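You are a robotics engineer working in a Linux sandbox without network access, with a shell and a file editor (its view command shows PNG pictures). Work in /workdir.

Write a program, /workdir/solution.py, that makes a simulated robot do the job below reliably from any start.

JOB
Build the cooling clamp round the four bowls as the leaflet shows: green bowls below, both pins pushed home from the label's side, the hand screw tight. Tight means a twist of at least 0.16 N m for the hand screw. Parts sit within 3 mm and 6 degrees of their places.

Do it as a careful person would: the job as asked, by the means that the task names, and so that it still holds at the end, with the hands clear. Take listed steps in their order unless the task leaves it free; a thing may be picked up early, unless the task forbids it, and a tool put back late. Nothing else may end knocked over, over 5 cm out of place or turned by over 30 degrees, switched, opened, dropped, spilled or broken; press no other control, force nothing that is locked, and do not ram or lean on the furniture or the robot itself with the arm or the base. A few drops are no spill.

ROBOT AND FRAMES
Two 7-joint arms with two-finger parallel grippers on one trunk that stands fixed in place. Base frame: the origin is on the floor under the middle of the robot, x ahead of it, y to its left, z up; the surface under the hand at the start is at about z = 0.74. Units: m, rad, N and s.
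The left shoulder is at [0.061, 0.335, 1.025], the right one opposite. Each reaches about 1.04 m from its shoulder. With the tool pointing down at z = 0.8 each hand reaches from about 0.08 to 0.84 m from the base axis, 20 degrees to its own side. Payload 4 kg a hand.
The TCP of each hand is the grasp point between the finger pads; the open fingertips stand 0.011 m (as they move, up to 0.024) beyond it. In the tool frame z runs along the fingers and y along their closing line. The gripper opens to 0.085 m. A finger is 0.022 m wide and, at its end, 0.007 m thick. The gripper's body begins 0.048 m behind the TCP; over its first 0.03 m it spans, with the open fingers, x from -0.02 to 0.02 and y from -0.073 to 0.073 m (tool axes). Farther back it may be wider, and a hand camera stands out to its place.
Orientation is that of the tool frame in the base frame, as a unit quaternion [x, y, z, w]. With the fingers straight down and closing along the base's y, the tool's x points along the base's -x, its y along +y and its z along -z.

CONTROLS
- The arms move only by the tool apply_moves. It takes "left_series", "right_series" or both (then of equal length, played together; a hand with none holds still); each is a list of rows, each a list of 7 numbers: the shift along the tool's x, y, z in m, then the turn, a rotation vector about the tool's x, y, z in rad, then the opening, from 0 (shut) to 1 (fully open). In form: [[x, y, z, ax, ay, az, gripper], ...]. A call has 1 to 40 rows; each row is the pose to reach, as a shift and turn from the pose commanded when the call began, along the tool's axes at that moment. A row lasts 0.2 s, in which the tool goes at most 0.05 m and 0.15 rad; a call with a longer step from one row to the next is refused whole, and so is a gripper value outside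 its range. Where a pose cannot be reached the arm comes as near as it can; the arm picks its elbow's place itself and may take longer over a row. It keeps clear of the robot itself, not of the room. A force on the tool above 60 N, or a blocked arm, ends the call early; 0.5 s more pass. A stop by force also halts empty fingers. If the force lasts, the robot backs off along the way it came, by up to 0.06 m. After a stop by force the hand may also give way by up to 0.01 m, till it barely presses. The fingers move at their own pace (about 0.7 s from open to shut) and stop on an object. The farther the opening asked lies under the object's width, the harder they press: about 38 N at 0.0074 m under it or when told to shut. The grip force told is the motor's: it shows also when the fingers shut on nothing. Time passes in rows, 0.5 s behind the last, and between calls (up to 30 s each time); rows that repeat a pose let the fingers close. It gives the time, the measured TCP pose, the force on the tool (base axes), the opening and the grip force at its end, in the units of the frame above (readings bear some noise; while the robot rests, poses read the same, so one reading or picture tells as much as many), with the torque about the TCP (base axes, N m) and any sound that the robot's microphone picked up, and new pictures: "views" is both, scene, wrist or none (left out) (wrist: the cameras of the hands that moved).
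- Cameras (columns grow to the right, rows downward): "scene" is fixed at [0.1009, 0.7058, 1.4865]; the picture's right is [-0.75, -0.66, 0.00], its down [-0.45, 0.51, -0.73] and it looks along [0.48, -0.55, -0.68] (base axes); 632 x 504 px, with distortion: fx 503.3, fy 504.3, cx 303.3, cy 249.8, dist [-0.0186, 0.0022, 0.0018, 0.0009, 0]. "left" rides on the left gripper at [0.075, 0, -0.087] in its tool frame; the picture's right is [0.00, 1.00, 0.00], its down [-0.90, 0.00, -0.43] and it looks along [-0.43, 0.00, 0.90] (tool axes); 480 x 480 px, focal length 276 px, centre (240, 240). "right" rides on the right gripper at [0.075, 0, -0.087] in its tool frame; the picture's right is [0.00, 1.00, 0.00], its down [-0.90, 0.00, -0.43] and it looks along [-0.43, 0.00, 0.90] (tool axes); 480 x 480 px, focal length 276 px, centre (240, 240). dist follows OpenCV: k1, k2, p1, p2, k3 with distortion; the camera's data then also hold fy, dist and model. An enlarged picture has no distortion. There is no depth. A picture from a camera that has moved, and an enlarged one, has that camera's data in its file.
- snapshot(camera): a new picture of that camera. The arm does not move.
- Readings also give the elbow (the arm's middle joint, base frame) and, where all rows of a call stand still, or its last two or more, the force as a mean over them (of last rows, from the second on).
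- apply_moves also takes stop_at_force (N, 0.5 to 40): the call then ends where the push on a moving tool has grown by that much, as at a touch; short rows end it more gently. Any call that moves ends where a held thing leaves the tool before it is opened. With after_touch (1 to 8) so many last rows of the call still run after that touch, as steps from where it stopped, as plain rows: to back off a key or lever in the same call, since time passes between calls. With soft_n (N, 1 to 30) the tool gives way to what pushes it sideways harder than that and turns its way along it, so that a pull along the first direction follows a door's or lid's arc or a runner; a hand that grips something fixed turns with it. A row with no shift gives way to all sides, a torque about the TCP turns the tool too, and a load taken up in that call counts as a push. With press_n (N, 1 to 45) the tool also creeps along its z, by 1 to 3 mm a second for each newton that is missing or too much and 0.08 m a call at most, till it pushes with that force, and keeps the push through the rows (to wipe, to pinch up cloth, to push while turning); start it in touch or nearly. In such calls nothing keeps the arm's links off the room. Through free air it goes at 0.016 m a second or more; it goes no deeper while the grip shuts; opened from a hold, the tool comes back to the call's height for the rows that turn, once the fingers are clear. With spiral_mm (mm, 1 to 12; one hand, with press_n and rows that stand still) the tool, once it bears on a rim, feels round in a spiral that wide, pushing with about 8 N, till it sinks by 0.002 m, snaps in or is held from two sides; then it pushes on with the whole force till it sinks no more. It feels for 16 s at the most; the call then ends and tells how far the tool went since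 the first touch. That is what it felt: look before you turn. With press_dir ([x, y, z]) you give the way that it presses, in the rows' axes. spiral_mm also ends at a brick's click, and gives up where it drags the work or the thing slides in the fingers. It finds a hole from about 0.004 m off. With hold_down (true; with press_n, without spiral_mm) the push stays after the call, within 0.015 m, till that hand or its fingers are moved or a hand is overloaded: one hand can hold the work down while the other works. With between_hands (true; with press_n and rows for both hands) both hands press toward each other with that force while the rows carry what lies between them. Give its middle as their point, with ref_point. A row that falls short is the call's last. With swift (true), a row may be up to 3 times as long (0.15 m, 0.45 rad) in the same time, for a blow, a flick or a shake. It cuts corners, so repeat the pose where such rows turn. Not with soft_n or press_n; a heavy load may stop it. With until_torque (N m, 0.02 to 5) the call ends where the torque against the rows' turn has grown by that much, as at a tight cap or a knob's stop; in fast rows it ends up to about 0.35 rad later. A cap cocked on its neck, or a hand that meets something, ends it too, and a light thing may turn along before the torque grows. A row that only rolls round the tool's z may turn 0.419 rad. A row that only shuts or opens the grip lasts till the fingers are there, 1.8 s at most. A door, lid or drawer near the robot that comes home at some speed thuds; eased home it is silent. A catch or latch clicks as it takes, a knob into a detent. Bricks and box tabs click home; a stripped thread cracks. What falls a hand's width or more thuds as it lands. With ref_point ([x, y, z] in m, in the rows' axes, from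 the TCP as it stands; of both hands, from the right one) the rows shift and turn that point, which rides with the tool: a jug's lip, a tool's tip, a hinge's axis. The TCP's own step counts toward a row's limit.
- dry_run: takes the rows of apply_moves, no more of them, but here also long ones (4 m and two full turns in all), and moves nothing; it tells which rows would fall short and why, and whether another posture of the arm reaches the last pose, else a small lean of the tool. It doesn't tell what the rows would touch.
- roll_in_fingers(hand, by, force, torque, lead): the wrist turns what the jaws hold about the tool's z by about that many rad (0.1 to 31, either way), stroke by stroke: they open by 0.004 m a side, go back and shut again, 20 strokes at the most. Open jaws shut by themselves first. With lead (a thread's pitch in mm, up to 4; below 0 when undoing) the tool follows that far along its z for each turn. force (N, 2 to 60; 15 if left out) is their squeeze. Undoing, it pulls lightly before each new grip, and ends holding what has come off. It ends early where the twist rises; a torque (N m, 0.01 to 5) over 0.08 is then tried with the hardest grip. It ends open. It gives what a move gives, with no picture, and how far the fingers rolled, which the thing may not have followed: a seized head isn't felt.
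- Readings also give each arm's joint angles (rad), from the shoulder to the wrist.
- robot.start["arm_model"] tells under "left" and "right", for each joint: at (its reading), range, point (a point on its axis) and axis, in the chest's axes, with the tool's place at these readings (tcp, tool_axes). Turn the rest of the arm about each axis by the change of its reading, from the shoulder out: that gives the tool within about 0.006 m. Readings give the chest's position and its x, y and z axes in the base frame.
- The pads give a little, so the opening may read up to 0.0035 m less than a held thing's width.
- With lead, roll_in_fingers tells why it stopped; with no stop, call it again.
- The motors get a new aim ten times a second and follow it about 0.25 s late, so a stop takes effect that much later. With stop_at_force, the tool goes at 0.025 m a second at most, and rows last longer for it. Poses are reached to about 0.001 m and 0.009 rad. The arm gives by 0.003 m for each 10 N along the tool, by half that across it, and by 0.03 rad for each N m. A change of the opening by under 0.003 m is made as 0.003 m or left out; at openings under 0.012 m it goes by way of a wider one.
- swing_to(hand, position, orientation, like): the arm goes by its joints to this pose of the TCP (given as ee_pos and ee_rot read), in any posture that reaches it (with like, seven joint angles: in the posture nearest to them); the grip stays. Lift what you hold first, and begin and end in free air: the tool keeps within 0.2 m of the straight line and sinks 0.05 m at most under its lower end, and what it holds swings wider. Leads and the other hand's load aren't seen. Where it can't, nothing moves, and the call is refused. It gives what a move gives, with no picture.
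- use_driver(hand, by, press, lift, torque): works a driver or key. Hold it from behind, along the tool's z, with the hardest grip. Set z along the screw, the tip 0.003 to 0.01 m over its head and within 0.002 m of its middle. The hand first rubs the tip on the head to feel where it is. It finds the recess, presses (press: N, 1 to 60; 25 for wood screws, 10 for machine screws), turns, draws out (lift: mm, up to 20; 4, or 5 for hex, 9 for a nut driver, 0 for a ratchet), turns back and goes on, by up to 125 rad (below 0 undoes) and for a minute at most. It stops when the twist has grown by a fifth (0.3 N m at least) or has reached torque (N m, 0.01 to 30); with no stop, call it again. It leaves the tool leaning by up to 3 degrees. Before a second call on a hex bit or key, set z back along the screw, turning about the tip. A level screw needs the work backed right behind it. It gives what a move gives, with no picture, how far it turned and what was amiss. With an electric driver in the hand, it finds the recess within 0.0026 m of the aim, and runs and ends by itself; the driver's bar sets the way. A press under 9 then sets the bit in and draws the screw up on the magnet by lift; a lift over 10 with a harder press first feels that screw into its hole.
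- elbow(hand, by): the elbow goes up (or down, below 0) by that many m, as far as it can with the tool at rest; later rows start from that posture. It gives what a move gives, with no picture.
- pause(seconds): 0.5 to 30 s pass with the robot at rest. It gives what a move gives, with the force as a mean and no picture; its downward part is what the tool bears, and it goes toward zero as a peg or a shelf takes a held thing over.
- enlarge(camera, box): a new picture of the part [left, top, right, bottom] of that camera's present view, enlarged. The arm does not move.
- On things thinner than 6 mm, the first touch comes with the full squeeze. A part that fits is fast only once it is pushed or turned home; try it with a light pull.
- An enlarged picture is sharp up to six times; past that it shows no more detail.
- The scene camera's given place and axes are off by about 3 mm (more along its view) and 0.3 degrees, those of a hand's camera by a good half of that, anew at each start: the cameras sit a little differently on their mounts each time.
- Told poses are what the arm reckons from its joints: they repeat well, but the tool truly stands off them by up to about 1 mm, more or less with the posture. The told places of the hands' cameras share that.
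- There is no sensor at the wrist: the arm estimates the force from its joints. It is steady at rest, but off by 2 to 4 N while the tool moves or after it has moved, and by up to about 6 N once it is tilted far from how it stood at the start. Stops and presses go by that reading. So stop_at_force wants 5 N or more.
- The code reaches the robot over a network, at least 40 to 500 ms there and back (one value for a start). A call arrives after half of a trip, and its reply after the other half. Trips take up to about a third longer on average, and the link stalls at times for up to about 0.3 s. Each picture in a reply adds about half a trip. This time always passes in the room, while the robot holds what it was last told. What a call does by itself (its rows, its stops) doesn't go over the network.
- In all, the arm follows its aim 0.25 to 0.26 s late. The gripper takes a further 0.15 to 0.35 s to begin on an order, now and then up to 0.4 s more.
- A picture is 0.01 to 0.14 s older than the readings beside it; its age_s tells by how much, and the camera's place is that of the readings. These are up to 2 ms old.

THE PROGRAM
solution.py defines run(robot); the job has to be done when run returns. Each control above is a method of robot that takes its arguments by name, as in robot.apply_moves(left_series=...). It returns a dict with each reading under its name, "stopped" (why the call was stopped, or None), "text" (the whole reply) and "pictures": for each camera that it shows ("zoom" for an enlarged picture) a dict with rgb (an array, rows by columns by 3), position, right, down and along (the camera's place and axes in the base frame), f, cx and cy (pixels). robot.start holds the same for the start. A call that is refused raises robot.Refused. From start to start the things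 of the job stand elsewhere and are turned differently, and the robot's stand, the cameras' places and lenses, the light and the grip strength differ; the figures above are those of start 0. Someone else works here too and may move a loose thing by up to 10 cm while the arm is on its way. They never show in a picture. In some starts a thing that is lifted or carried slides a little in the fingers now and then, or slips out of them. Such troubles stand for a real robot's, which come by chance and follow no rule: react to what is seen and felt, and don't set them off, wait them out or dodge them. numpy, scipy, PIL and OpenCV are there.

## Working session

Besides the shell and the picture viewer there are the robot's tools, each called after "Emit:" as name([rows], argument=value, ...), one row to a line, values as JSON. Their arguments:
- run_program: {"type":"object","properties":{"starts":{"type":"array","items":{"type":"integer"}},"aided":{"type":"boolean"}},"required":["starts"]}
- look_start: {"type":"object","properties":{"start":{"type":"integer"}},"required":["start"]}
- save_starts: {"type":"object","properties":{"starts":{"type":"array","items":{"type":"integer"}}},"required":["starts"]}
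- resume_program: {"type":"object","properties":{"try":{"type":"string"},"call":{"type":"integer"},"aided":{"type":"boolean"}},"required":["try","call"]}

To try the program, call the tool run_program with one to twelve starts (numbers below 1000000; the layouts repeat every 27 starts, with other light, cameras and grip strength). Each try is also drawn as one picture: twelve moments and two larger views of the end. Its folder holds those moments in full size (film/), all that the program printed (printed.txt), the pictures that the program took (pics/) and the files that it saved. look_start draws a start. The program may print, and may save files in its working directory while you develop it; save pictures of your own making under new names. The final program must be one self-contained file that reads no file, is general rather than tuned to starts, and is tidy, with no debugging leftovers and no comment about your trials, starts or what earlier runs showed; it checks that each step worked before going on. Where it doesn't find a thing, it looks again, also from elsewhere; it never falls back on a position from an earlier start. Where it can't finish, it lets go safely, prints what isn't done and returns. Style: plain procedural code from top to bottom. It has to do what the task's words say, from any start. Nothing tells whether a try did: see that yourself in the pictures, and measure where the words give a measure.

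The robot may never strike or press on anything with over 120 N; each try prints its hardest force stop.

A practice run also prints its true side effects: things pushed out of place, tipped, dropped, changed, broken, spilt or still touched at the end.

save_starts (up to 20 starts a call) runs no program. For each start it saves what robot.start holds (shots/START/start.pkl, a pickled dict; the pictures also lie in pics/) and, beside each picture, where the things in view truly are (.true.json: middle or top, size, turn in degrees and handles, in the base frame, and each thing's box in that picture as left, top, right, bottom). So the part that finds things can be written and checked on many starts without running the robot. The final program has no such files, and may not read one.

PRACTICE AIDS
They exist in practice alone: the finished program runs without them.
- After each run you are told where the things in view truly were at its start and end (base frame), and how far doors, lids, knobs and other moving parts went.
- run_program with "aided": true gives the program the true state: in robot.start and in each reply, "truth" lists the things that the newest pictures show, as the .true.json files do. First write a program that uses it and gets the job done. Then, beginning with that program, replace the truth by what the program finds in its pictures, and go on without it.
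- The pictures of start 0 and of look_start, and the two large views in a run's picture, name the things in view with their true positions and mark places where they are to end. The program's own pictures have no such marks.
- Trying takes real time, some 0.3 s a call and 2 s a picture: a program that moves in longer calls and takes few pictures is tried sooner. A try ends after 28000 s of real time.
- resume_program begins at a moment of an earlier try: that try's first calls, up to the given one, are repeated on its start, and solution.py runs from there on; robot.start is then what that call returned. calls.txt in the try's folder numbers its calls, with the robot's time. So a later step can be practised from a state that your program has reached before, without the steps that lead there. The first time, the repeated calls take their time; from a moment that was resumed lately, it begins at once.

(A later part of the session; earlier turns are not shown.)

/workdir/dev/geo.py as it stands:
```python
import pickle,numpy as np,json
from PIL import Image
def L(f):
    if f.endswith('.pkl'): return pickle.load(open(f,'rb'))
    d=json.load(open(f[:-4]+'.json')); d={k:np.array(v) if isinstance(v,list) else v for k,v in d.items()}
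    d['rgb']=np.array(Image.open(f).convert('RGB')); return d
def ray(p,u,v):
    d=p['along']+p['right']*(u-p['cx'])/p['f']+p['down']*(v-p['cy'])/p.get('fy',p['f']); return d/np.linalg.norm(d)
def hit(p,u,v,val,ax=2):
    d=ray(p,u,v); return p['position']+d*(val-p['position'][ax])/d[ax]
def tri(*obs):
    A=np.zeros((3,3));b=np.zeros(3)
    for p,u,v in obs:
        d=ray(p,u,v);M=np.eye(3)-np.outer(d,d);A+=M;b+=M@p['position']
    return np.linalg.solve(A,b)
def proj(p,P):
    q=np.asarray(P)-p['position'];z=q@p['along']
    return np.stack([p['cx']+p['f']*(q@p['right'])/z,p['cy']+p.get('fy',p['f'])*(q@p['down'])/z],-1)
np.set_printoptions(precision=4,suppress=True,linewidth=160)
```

View /tmp/a.png

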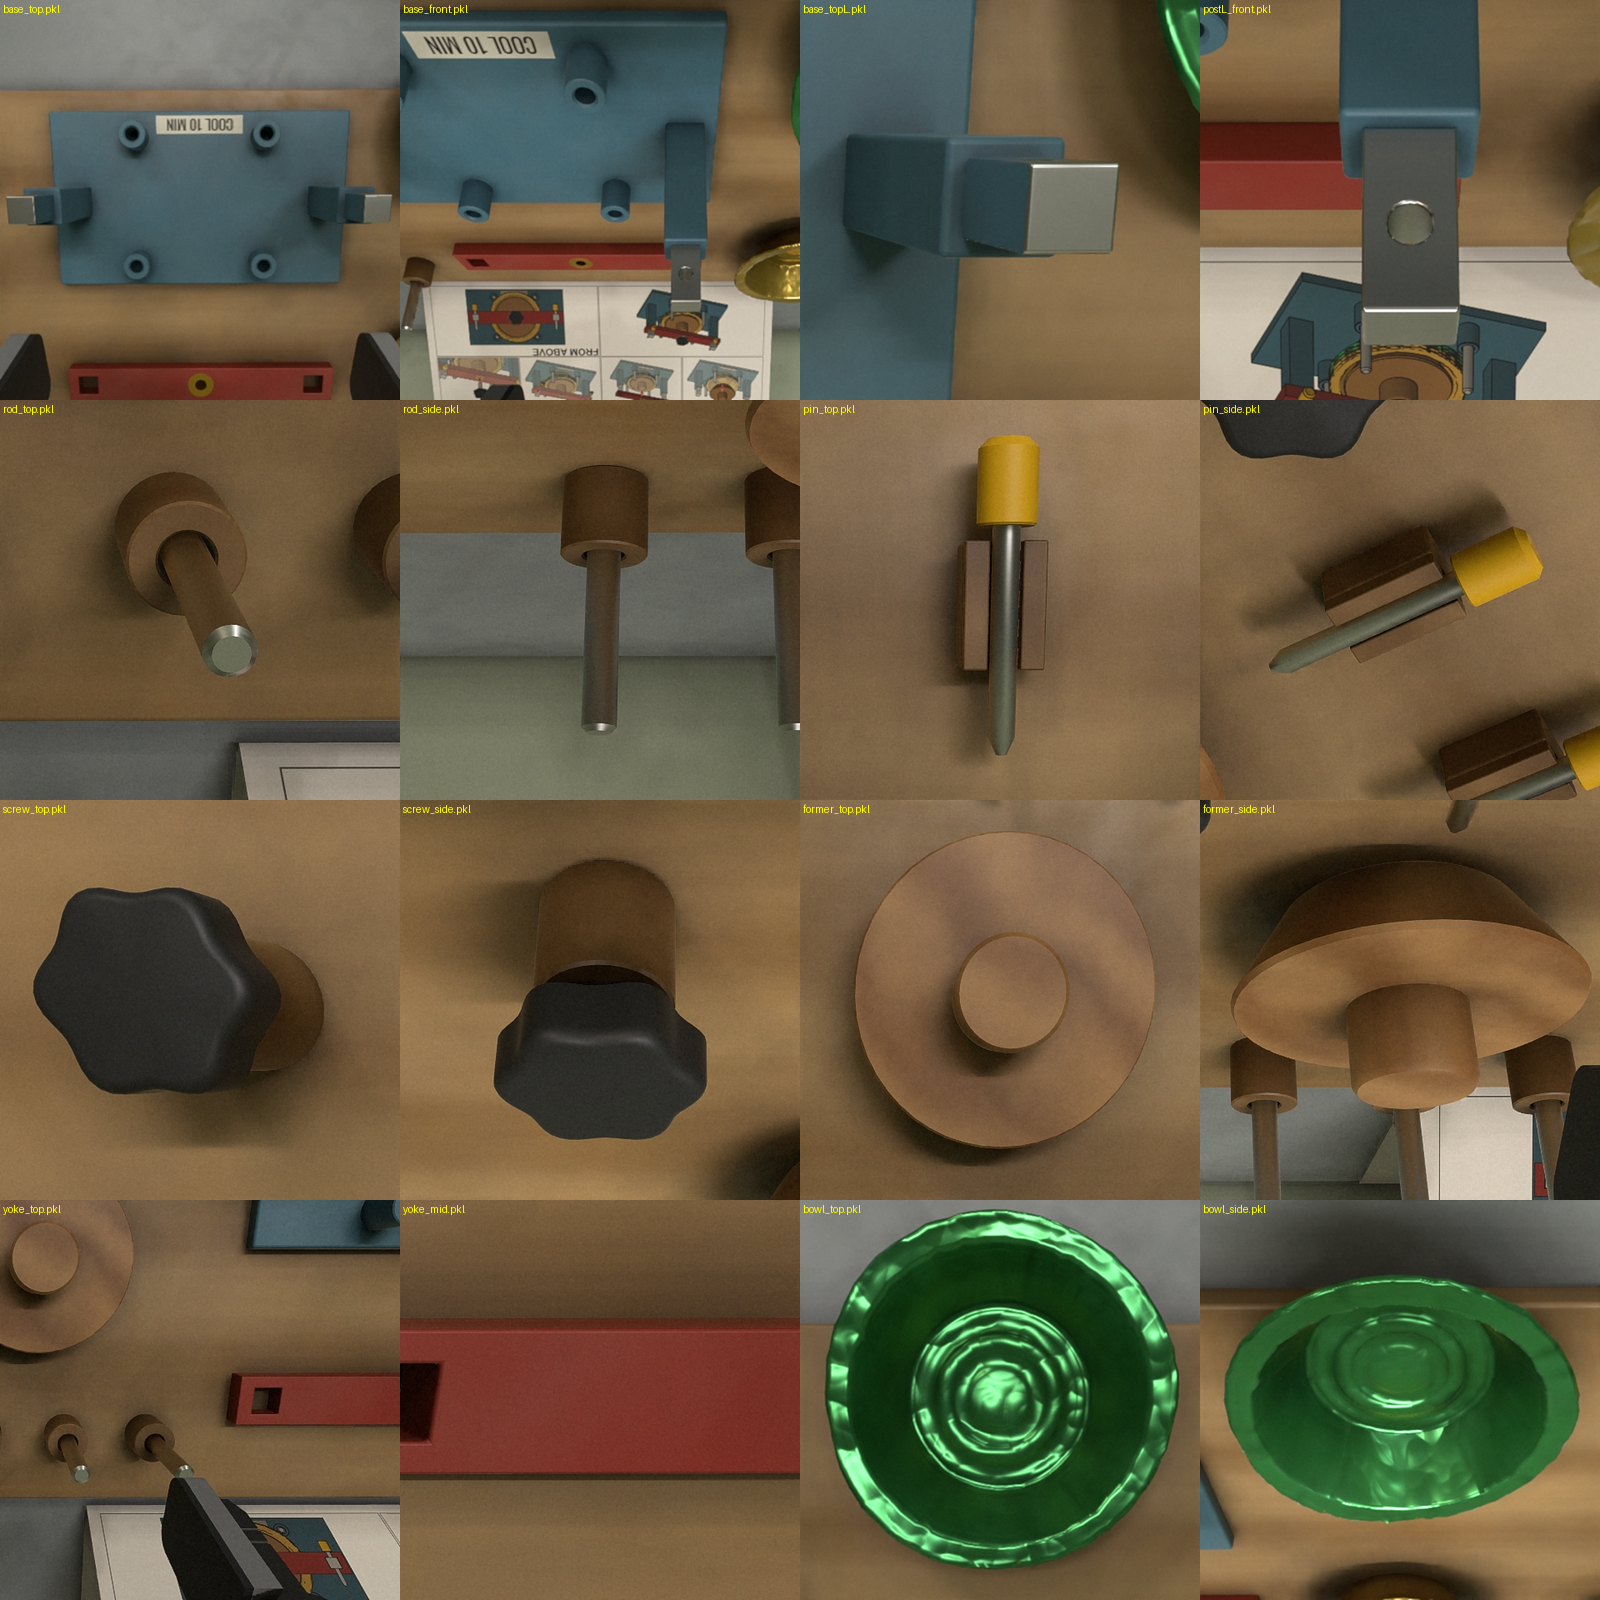

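View /tmp/b.png

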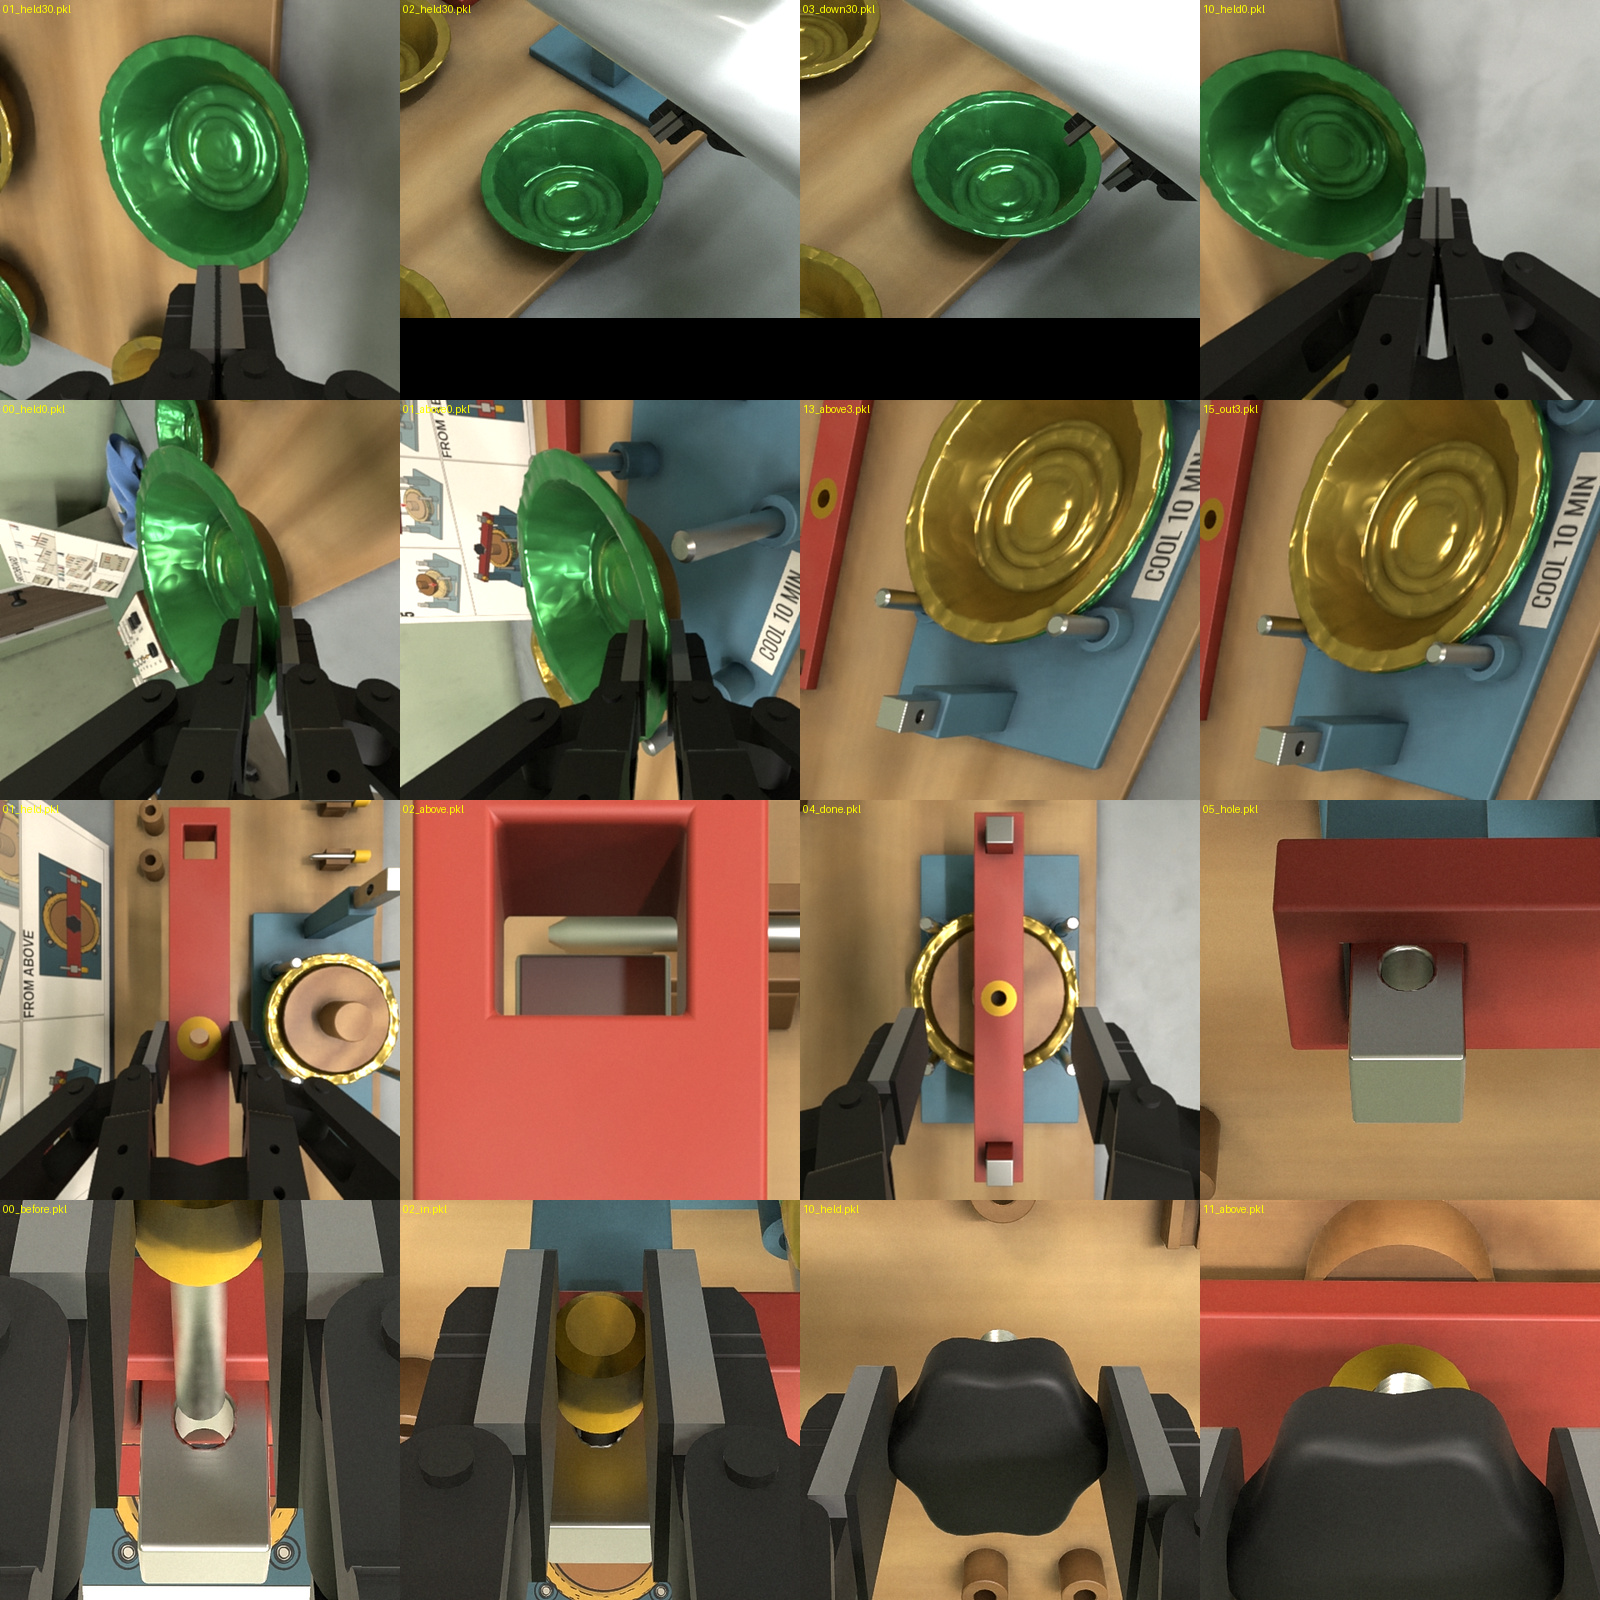

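```bash
cd /workdir; python3 -c "
from PIL import Image
import numpy as np,sys
sys.path.insert(0,'dev')
from geo import *
from PIL import ImageDraw
out=Image.new('RGB',(1500,1000))
for k,(s,h) in enumerate([(0,'right'),(8,'left')]):
    p=L(f'shots/{s}/pics/000_{h}.png')
    st=pickle.load(open(f'shots/{s}/start.pkl','rb'))
    from scipy.spatial.transform import Rotation as Rot
    R=Rot.from_quat(st[h+'_ee_rot']);P=np.array(st[h+'_ee_pos'])
    print(R.inv().apply(p['position']-P),R.inv().apply(p['along']),R.inv().apply(p['right']))
    for j,(x0,sg) in enumerate([(50,-1),(300,1)]):
        im=Image.fromarray(np.clip(p['rgb']*2.0,0,255).astype(np.uint8)).crop((x0,270,x0+125,395)).resize((500,500),Image.BICUBIC)
        d=ImageDraw.Draw(im)
        for x in(.011,-.011):
          for y in(.0425,.0495):
            for z in(.011,-.026):
                u=proj(p,P+R.apply([x,sg*y,z])); u=(u-[x0,270])*4; d.ellipse([u[0]-2,u[1]-2,u[0]+2,u[1]+2],fill='red')
        out.paste(im,(500*j,500*k))
out.crop((0,0,1000,1000)).save('/tmp/a.png')
"; python3 -c "
from PIL import Image
im=Image.open('/workdir/runs/014_start0/film.png');print(im.size)
w,h=im.size
im.crop((0,int(h*0.55),w,h)).save('/tmp/b.png')"
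```

```text
[ 0.0758  0.0005 -0.0877] [-0.4297 -0.0007  0.903 ] [-0.0004  1.      0.0004]
[ 0.0762  0.0006 -0.0871] [-0.429   0.0014  0.9034] [ 0.0003  1.     -0.0015]
(1280, 1000)
```

View /tmp/a.png

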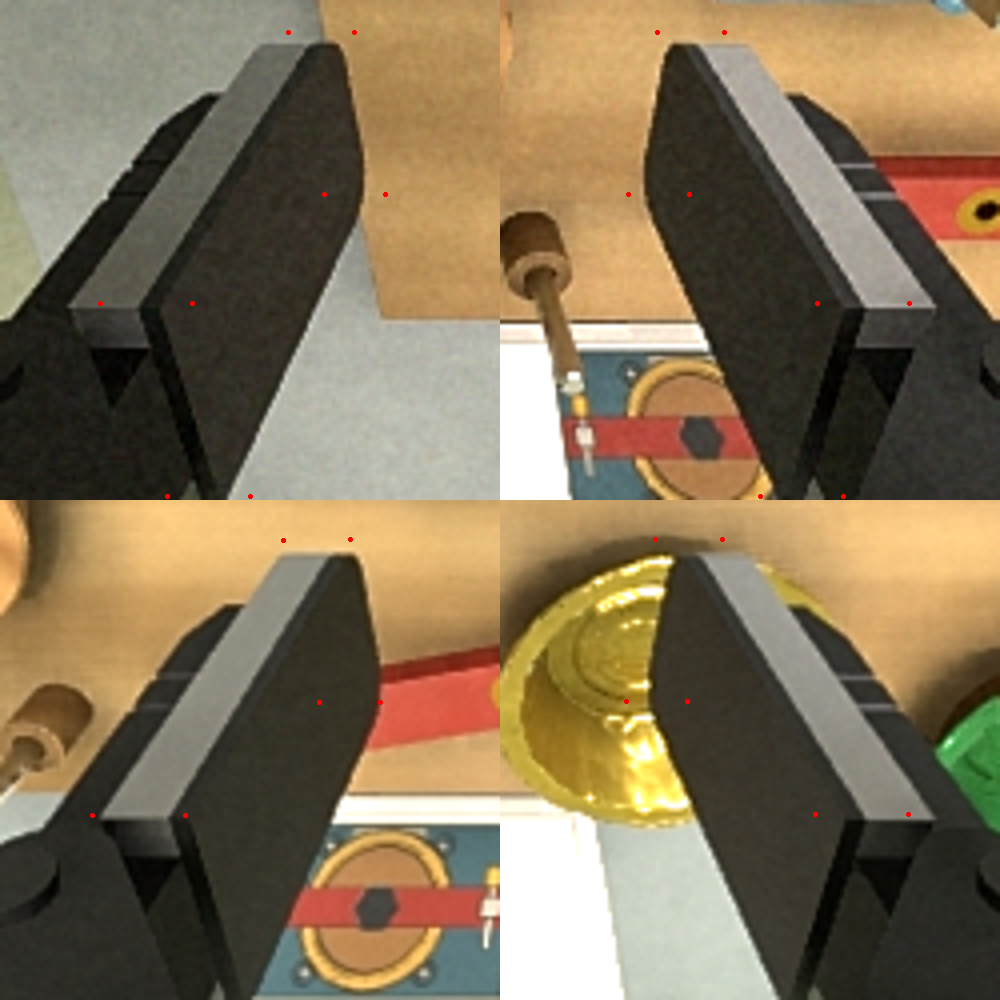

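View /tmp/b.png

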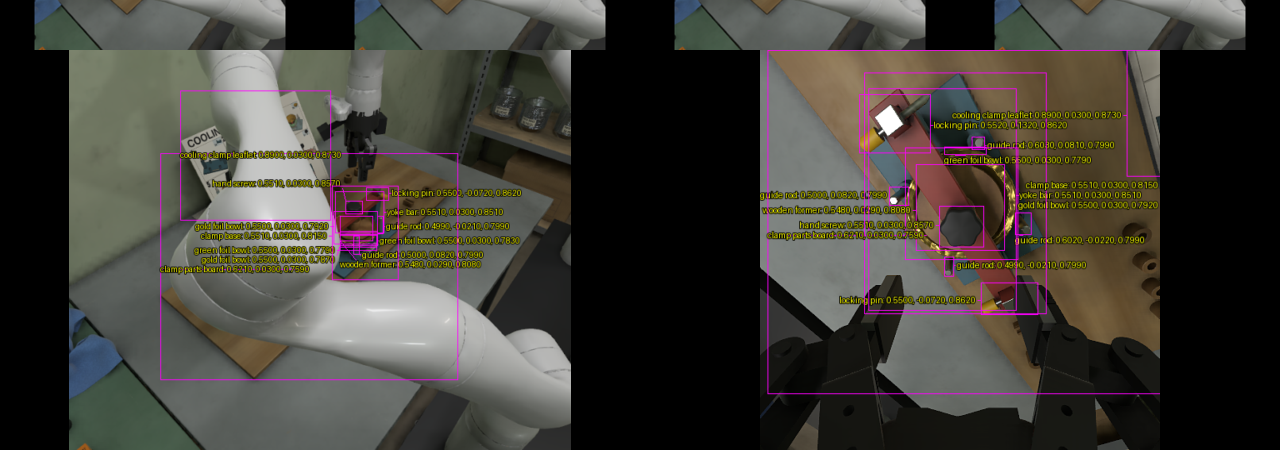

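```bash
cd /workdir; cat > /tmp/cs.py <<'E'
import sys; sys.path.insert(0,'dev')
from geo import *
import collections
S=collections.defaultdict(list)
def col(p,P,r=1):
    u,v=np.round(proj(p,P)).astype(int)
    if not(r<=u<480-r and r<=v<275): return None
    c=np.log(p['rgb'][v-r:v+r+1,u-r:u+r+1].reshape(-1,3).mean(0)+8.)
    return [c.mean(),c[0]-c[1],c[2]-c[1]]
for s in range(40):
    for h in('left','right'):
        p=L(f'shots/{s}/pics/000_{h}.png'); T=json.load(open(f'shots/{s}/pics/000_{h}.true.json'))['things']
        def add(n,P,r=1):
            c=col(p,np.array(P),r)
            if c is not None: S[n].append(c)
        add('table',[0.41,p['position'][1],0.74],4) if h=='right' else 0
        for t in T:
            c=np.array(t['centre']);n=t['name']
            if n=='clamp base':
                add('base',[c[0],c[1],.762],3); add('wood',[c[0]+.1,c[1]+.05,.752],2); add('wood',[c[0]+.03,c[1]-.29,.752],2); add('tenon',[c[0],c[1]+.1025,.878],1); add('tenon',[c[0],c[1]-.1025,.878],1)
            if 'bowl' in n:
                for a in range(0,360,45):
                    for r,z in((.061,.785),(.047,.768),(.02,.754)): add(n,[c[0]+r*np.cos(a/57.3),c[1]+r*np.sin(a/57.3),z],0)
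            if 'former' in n: add(n,[c[0],c[1],.808],2)
            if 'screw' in n: add(n,[c[0],c[1],.798],2)
            if 'pin' in n: add(n,[c[0]-.025,c[1],.772],1)
            if 'yoke' in n: add(n,[c[0],c[1]+.05,.766],1)
for n,v in S.items():
    v=np.array(v); q=np.percentile(v,[2,15,50,85,98],axis=0)
    print(f'{n:16s}',len(v),'L',q[:,0].round(2),'RG',q[:,1].round(2),'BG',q[:,2].round(2))
E
python3 /tmp/cs.py
```

```text
green foil bowl  952 L [3.29 3.55 3.95 4.34 5.11] RG [-1.03 -0.84 -0.71 -0.49 -0.04] BG [-0.97 -0.82 -0.68 -0.53 -0.26]
gold foil bowl   512 L [3.4  3.8  4.1  4.42 5.07] RG [0.04 0.1  0.16 0.22 0.28] BG [-1.35 -1.04 -0.86 -0.69 -0.27]
locking pin      129 L [4.44 4.55 4.67 4.78 4.9 ] RG [0.17 0.19 0.22 0.25 0.29] BG [-1.37 -1.31 -1.23 -1.13 -0.97]
base             73 L [4.18 4.3  4.47 4.63 4.76] RG [-0.38 -0.36 -0.32 -0.28 -0.26] BG [-0.03 -0.01  0.03  0.07  0.11]
table            40 L [4.71 4.79 4.9  5.02 5.13] RG [-0.07 -0.06 -0.02  0.02  0.05] BG [-0.12 -0.1  -0.07 -0.03  0.  ]
hand screw       40 L [3.6  3.69 3.84 4.01 4.2 ] RG [-0.07 -0.05 -0.01  0.04  0.07] BG [-0.17 -0.14 -0.1  -0.04 -0.02]
wood             87 L [4.19 4.29 4.43 4.56 4.68] RG [0.13 0.15 0.2  0.24 0.28] BG [-0.45 -0.43 -0.39 -0.34 -0.3 ]
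tenon            73 L [4.32 4.48 4.64 4.8  4.87] RG [-0.12 -0.07 -0.04  0.    0.08] BG [-0.3  -0.26 -0.22 -0.19 -0.14]
wooden former    13 L [4.36 4.38 4.45 4.65 4.71] RG [0.22 0.23 0.26 0.32 0.33] BG [-0.51 -0.5  -0.46 -0.43 -0.4 ]
```

```bash
mkdir -p /workdir/dev/src && cd /workdir && cat > dev/src/a_core.py <<'E'
"""Builds the cooling clamp: rods, bowls, former, yoke, pins and hand screw, in the leaflet's order."""

import cv2
import numpy as np
from scipy.spatial.transform import Rotation

X, Y, Z = np.eye(3)

# What the program knows about the robot and the room at the moment.
state = {}


# ---------------------------------------------------------------- geometry

def unit(vector):
    return vector / np.linalg.norm(vector, axis=-1, keepdims=True)


def turn(axis, degrees):
    return Rotation.from_rotvec(np.radians(degrees) * np.asarray(axis, float)).as_matrix()


def heading(degrees):
    return np.array([np.cos(np.radians(degrees)), np.sin(np.radians(degrees)), 0.0])


def bearing(vector):
    return np.degrees(np.arctan2(vector[1], vector[0]))


def wrapped(angle, period=360.0):
    return (angle + period / 2) % period - period / 2


def flat(vector):
    return np.hypot(vector[0], vector[1])


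def frame(position, axes=None):
    pose = np.eye(4)
    pose[:3, 3] = position
    if axes is not None:
        pose[:3, :3] = axes
    return pose


def carry(pose, points):
    return np.asarray(points, float) @ pose[:3, :3].T + pose[:3, 3]


def tilt(pose):
    return np.degrees(np.arccos(np.clip(pose[2, 2], -1, 1)))


# ---------------------------------------------------------------- pictures

def colours(rgb):
    """Brightness, red over green and blue over green, all as logarithms."""
    logs = np.log(np.asarray(rgb, np.float32) + 8)
    return np.dstack([logs.mean(2), logs[..., 0] - logs[..., 1], logs[..., 2] - logs[..., 1]])


def grey_level(rgb):
    """The colour of the plain grey table top, which serves as the white balance."""
    colour = colours(cv2.blur(rgb, (5, 5)))[:260].reshape(-1, 3)
    grey = colour[(np.abs(colour[:, 1]) < 0.12) & (np.abs(colour[:, 2] + 0.06) < 0.15) & (colour[:, 0] > 4.2)]
    return np.median(grey, axis=0) if len(grey) > 500 else np.array([4.9, -0.02, -0.07])


def make_view(picture, grey, shift):
    return {"colour": colours(picture["rgb"]) - grey.astype(np.float32),
            "eye": np.array(picture["position"]) + shift,
            "axes": unit(np.array([picture["right"], picture["down"], picture["along"]], float)),
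            "f": picture["f"], "centre": np.array([picture["cx"], picture["cy"]]) - 0.5}


def project(view, points):
    local = (np.asarray(points) - view["eye"]) @ view["axes"].T
    return view["centre"] + view["f"] * local[..., :2] / np.maximum(local[..., 2:], 0.01)


def on_level(view, pixels, height):
    """Where the rays through these pixels meet a level plane."""
    slopes = (np.asarray(pixels, float) - view["centre"]) / view["f"]
    rays = slopes @ view["axes"][:2] + view["axes"][2]
    return view["eye"] + rays * (height - view["eye"][2]) / np.minimum(rays[..., 2:], -0.02)


def sample(image, pixels):
    pixels = np.asarray(pixels, np.float32)
    grid = pixels.reshape(-1, pixels.shape[-2], 2)
    values = cv2.remap(image, grid[..., 0], grid[..., 1], cv2.INTER_LINEAR, borderMode=cv2.BORDER_REPLICATE)
    return values.reshape(pixels.shape[:-1] + image.shape[2:])


def in_picture(view, pixels, margin=3):
    size = np.array(view["colour"].shape[1::-1])
    return np.all((pixels > margin) & (pixels < size - 1 - margin), axis=-1)


# ---------------------------------------------------------------- fitting outlines to pictures
# An outline is an array with one row for each point on an edge: the point, the edge's direction, and
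# the mix of colours that is stronger on the edge's left than on its right (zero for any contrast).

ANY, DARK, BRIGHT = (0, 0, 0), (-0.7, 0, 0), (0.7, 0, 0)
BLUE, RED, GREEN, YELLOW, PALE = (0, -0.7, 0.7), (0, 1, 0), (0, -0.8, -0.3), (0, 0, -0.8), (0, -0.7, 1)


def edge(start, end, mix, count):
    start, end = np.asarray(start, float), np.asarray(end, float)
    points = start + np.linspace(0.08, 0.92, count)[:, None] * (end - start)
    return np.hstack([points, np.tile([*unit(end - start), *mix], (count, 1))])


def loop(points, mix):
    """A closed curve that runs anticlockwise as seen from above."""
    directions = unit(np.roll(points, -1, 0) - np.roll(points, 1, 0))
    return np.hstack([points, directions, np.tile(mix, (len(points), 1))])


def circle(centre, radius, mix, count):
    angles = np.arange(count) * 2 * np.pi / count
    return loop(centre + np.reshape(radius, (-1, 1)) * np.c_[np.cos(angles), np.sin(angles), 0 * angles], mix)


def corners(centre, half_x, half_y):
    return np.add(centre, np.array([[1, -1, 0], [1, 1, 0], [-1, 1, 0], [-1, -1, 0]]) * [half_x, half_y, 0])


def rectangle(centre, half_x, half_y, mix, step):
    c = corners(centre, half_x, half_y)
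    return np.vstack([edge(c[i - 1], c[i], mix, 2 + int(flat(c[i] - c[i - 1]) / step)) for i in range(4)])


def slab_outline(eye, centre, half_x, half_y, thickness, mix, step):
    """The outline of a flat box with its top at centre: the lower edge of each side that faces the eye."""
    c = corners(centre, half_x, half_y)
    edges = []
    for i in range(4):
        faces_eye = np.cross(c[i] - c[i - 1], Z) @ (eye - c[i]) > 0
        drop = thickness * faces_eye * Z
        edges.append(edge(c[i - 1] - drop, c[i] - drop, mix, 2 + int(flat(c[i] - c[i - 1]) / step)))
    return np.vstack(edges)


def cylinder_sides(eye, bottom, top, radius, mix, count):
    """The two sides of an upright cylinder as the eye sees them."""
    toward = unit((eye - bottom) * [1, 1, 0])
    sine = min(radius / flat(eye - bottom), 0.99)
    right = radius * (sine * toward + np.sqrt(1 - sine ** 2) * np.cross(Z, toward))
    left = 2 * radius * sine * toward - right
    return np.vstack([edge(bottom + right, top + right, mix, count), edge(top + left, bottom + left, mix, count)])


def edge_profiles(view, pixels, normals, mixes, reach):
    """For each point of an outline, the contrast at the steps of a line across it."""
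    step = max(reach / 16, 0.5)
    colour = cv2.GaussianBlur(view["colour"], (0, 0), max(0.7, 0.7 * step))
    steps = np.arange(-18, 19) * step
    along = normals[:, ::-1] * [1, -1] * max(step, 1.0)
    across = pixels[:, None] + steps[:, None] * normals[:, None]
    lines = np.mean([sample(colour, across + k * along[:, None]) for k in (-2, -1, 0, 1, 2)], axis=0)
    drop = lines[:, :-4] + lines[:, 1:-3] - lines[:, 3:-1] - lines[:, 4:]
    contrast = np.where(mixes.any(1)[:, None], np.einsum("ntc,nc->nt", drop, mixes).clip(0),
                        np.linalg.norm(drop * [0.7, 1, 1], axis=2))
    return contrast / 2, step


def nudged(pose, moves):
    """The pose after a shift (first three numbers) and a turn about its origin (last three)."""
    return frame(pose[:3, 3] + moves[:3], Rotation.from_rotvec(moves[3:]).as_matrix() @ pose[:3, :3])


def freedoms(shifts, turns=()):
    """The ways in which a pose may be wrong: shifts in m and turns in degrees, each as a vector."""
    return np.array([[*s, 0, 0, 0] for s in shifts] + [[0, 0, 0, *np.radians(t)] for t in turns])


def edge_evidence(views, outline, pose, ways, spread):
    """Contrast profiles across the outline, and how many steps each way of moving shifts each point."""
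    profiles, slopes, sizes = [], [], []
    for view in views:
        rows = outline(carry(np.linalg.inv(pose), view["eye"]))
        points = carry(pose, rows[:, :3])
        pixels = project(view, points)
        seen = in_picture(view, pixels)
        if "hidden" in view:
            seen &= ~view["hidden"](points)
        if seen.sum() < 4:
            continue
        rows, points, pixels = rows[seen], points[seen], pixels[seen]
        directions = unit(project(view, points + 1e-4 * rows[:, 3:6] @ pose[:3, :3].T) - pixels)
        normals = directions[:, ::-1] * [-1, 1]
        moved = [project(view, carry(nudged(pose, 0.01 * way), rows[:, :3])) for way in ways]
        slope = np.einsum("wnc,nc->nw", 100 * (moved - pixels), normals)
        reach = np.clip(1.3 * np.percentile(np.linalg.norm(slope * spread, axis=1), 85), 5, 120)
        contrast, step = edge_profiles(view, pixels, normals, rows[:, 6:], reach)
        profiles.append(contrast)
        slopes.append(slope / step)
        sizes.append(step * np.linalg.norm(points - view["eye"], axis=1) / view["f"])
    if not profiles:
        return None
    return np.vstack(profiles), np.vstack(slopes), np.concatenate(sizes)


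def fit(views, outline, pose, ways, faint=0.06):
    """Moves a part's outline onto the edges in the views.

    Gives the pose and the share of the outline that lies on an edge with at least the contrast `faint`.
    """
    dice = np.random.default_rng(0)
    total = np.zeros(len(ways))
    support = 0.0
    for spread in (1.0, 0.4, 0.15, 0.0, 0.0):
        evidence = edge_evidence(views, outline, pose, ways, spread)
        if evidence is None:
            return pose, 0.0
        contrast, slopes, sizes = evidence
        rows = np.arange(len(contrast))
        move = np.zeros(len(ways))
        if spread:
            merit = np.pad(contrast / (contrast + 0.5 * contrast.max(1, keepdims=True) + 2 * faint), ((0, 0), (1, 1)))
            for width in spread * np.array([0.6, 0.3, 0.12, 0.05]):
                trials = move + np.vstack([np.zeros(len(ways)), dice.normal(0, width, (700, len(ways)))])
                places = np.clip(np.rint(trials @ slopes.T + 17), 0, 34).astype(int)
                move = trials[np.argmax(merit[rows, places].mean(1) - 0.01 * ((total + trials) ** 2).sum(1))]
        else:
            peak = np.argmax(contrast * np.exp(-0.5 * ((np.arange(33) - 16) / 4.0) ** 2), axis=1).clip(1, 31)
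            before, top, after = (contrast[rows, peak + k] for k in (-1, 0, 1))
            offsets = peak - 16 + (0.5 * (after - before) / np.maximum(2 * top - before - after, 1e-6)).clip(-1, 1)
            clear = (top > faint) * top / (top + 2 * faint)
            allowed = np.maximum(3.0, 0.0007 / sizes)
            for _ in range(6):
                misses = offsets - slopes @ move
                weighted = slopes.T * clear * np.clip(1 - (misses / (1.5 * allowed)) ** 2, 0, 1) ** 2 / allowed ** 2
                move = np.linalg.solve(weighted @ slopes + np.eye(len(ways)), weighted @ offsets - total)
            support = np.mean((top > faint) & (np.abs(misses) < allowed))
        pose = nudged(pose, move @ ways)
        total += move
    return pose, support
E
cat > dev/src/b_models.py <<'E'


# ---------------------------------------------------------------- outlines of the parts

SOCKETS = np.array([[1, -1, 0], [1, 1, 0], [-1, 1, 0], [-1, -1, 0]]) * 0.0516
POSTS = np.array([[0, -0.1025, 0], [0, 0.1025, 0]])


def pads_outline(eye):
    """The open finger pads in the tool's frame."""
    edges = []
    for side in (1, -1):
        shape = [((0.011, 0.0495, 0.0098), (0.011, 0.0432, 0.0098)),
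                 ((0.008, 0.0427, 0.0098), (-0.008, 0.0427, 0.0098)),
                 ((-0.011, 0.0427, 0.007), (-0.011, 0.0427, -0.022)),
                 ((0.011, 0.0438, 0.008), (0.011, 0.0438, -0.026)),
                 ((0.011, 0.0495, 0.009), (0.011, 0.0495, -0.026)),
                 ((0.011, 0.0495, -0.0272), (0.011, 0.0440, -0.0272))]
        edges += [edge(np.multiply(a, (1, side, 1)), np.multiply(b, (1, side, 1)), ANY, 10) for a, b in shape]
    return np.vstack(edges)


def base_outline(eye):
    """Origin: the middle of the plate's top."""
    edges = [slab_outline(eye, (0, 0, 0), 0.072, 0.122, 0.010, BLUE, 0.006)]
    edges += [circle(socket + 0.0215 * Z, 0.0055, DARK, 12) for socket in SOCKETS]
    edges += [rectangle(post + 0.116 * Z, 0.008, 0.008, ANY, 0.004) for post in POSTS]
    return np.vstack(edges)
E
cat > dev/lib.py <<'E'
import glob,json,pickle,sys,os
import numpy as np
from PIL import Image, ImageDraw
def load(parts='abc'):
    g={}
    src=''.join(open(f).read() for f in sorted(glob.glob('/workdir/dev/src/*.py')) if parts is None or os.path.basename(f)[0] in parts)
    open('/tmp/src_all.py','w').write(src)
    exec(compile(src,'/tmp/src_all.py','exec'),g); return g
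def shot(s,h):
    st=pickle.load(open(f'/workdir/shots/{s}/start.pkl','rb'))
    T=json.load(open(f'/workdir/shots/{s}/pics/000_{h}.true.json'))['things']
    return st,st['pictures'][h],T
def draw(g,view,items,k=2,gain=1.0,box=None):
    c=view['colour']; G=c[...,0]-(c[...,1]+c[...,2])/3
    rgb=np.clip((np.exp(np.dstack([G+c[...,1],G,G+c[...,2]])+5.1)-8)*gain,0,255).astype(np.uint8)
    im=Image.fromarray(rgb); o=np.zeros(2)
    if box is not None: im=im.crop(box); o=np.array(box[:2])
    im=im.resize((int(im.size[0]*k),int(im.size[1]*k)),Image.BICUBIC); d=ImageDraw.Draw(im)
    for outline,pose,col in items:
        rows=outline(g['carry'](np.linalg.inv(pose),view['eye'])); P=g['carry'](pose,rows[:,:3])
        if 'hidden' in view: P=P[~view['hidden'](P)]
        for u,v in (g['project'](view,P)+0.5-o)*k: d.ellipse([u-1,v-1,u+1,v+1],fill=col)
    return im
def montage(ims,cols,out='/tmp/a.png',labels=None):
    w=max(i.size[0] for i in ims);h=max(i.size[1] for i in ims)
    M=Image.new('RGB',(w*cols,h*((len(ims)+cols-1)//cols)))
    for i,im in enumerate(ims):
        M.paste(im,(w*(i%cols),h*(i//cols)))
        if labels: ImageDraw.Draw(M).text((w*(i%cols)+3,h*(i//cols)+3),labels[i],fill=(255,255,0))
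    M.save(out)
np.set_printoptions(precision=4,suppress=True,linewidth=180)
E
cat > /tmp/t1.py <<'E'
import sys,time; sys.path.insert(0,'/workdir/dev')
from lib import *
g=load(); globals().update({k:v for k,v in g.items() if not k.startswith('__')})
res=[];ims=[]
for s in range(40):
  for h in('left','right'):
    st,p,T=shot(s,h)
    tool=frame(st[h+'_ee_pos'],Rotation.from_quat(st[h+'_ee_rot']).as_matrix())
    grey=grey_level(p['rgb']); v=make_view(p,grey,np.zeros(3))
    t=time.process_time()
    pose,sup=fit([v],pads_outline,tool,freedoms(0.005*np.eye(3),[0.5*v['axes'][2]]))
    t=time.process_time()-t
    off=tool[:3,3]-pose[:3,3]; roll=np.degrees(Rotation.from_matrix(tool[:3,:3]@pose[:3,:3].T).as_rotvec()@v['axes'][2])
    if s<2: ims.append(draw(g,v,[(pads_outline,pose,'red')],k=2.5,box=(50,260,430,400),gain=1.5))
    b=[t_ for t_ in T if t_['name']=='clamp base']
    e=[np.nan]*4;e0=e;sb=0
    if b and abs(b[0]['centre'][1]-v['eye'][1])<0.2:
        c=np.array([*b[0]['centre'][:2],.762]); out=[]
        for vv in (v,make_view(p,grey,off)):
            bp,sb=fit([vv],base_outline,frame(c+[.004,-.003,0]),freedoms([.008*X,.008*Y,.004*Z],[2*Z]))
            out.append([*(bp[:3,3]-c)*1000,bearing(bp[:3,0])])
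        e0,e=out
        if s<2 and h=='left': ims.append(draw(g,vv,[(base_outline,bp,'red')],k=2.5,box=(0,160,380,300)))
    res.append([*(tool[:3,:3].T@off*1000),roll,sup,*e0,*e,sb,t])
res=np.array(res); np.set_printoptions(precision=2)
print(res[:8]); print('mean',np.nanmean(res,0)); print('sd',np.nanstd(res,0)); print('min',np.nanmin(res,0)); print('max',np.nanmax(res,0))
montage(ims,2)
E
python3 /tmp/t1.py
```

```text
[[-3.26  1.9   1.2   0.21  0.83 -0.76 -2.42  0.54  0.3   2.47 -0.51 -0.59  0.3   0.92  0.02]
 [-2.95  0.23  5.46  0.03  0.73   nan   nan   nan   nan   nan   nan   nan   nan  0.    0.02]
 [-0.47 -2.42 -1.17  0.14  0.92 -0.19  0.98 -2.51  0.    0.31 -1.45 -1.39  0.01  0.95  0.02]
 [ 2.67 -1.18  1.67  0.19  0.73   nan   nan   nan   nan   nan   nan   nan   nan  0.    0.02]
 [-0.87  2.36 -2.92 -0.04  0.83  0.05 -2.17 -5.76  0.06  1.    0.13 -3.04  0.06  0.95  0.02]
 [-0.81  1.99  3.29 -0.13  0.72   nan   nan   nan   nan   nan   nan   nan   nan  0.    0.02]
 [-4.41 -0.46  0.3   0.13  0.91 -3.78 -0.31 -0.41  0.46  0.62 -0.75 -0.68  0.46  0.92  0.02]
 [-1.44 -0.59 -0.14  0.16  0.83   nan   nan   nan   nan   nan   nan   nan   nan  0.    0.02]]
mean [-0.3   0.23 -0.45 -0.01  0.84  0.4  -0.56 -2.47 -0.03  0.91 -0.12 -1.65 -0.03  0.46  0.02]
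sd [1.79 1.62 2.22 0.13 0.05 1.96 2.12 2.   0.19 0.93 0.78 0.84 0.19 0.46 0.  ]
min [-4.41 -4.05 -4.87 -0.28  0.72 -3.78 -5.07 -6.59 -0.41 -1.64 -1.85 -5.09 -0.41  0.    0.02]
max [ 3.5   3.82  5.46  0.24  0.92  4.4   4.52  1.95  0.46  3.39  1.65 -0.54  0.46  0.97  0.02]
```

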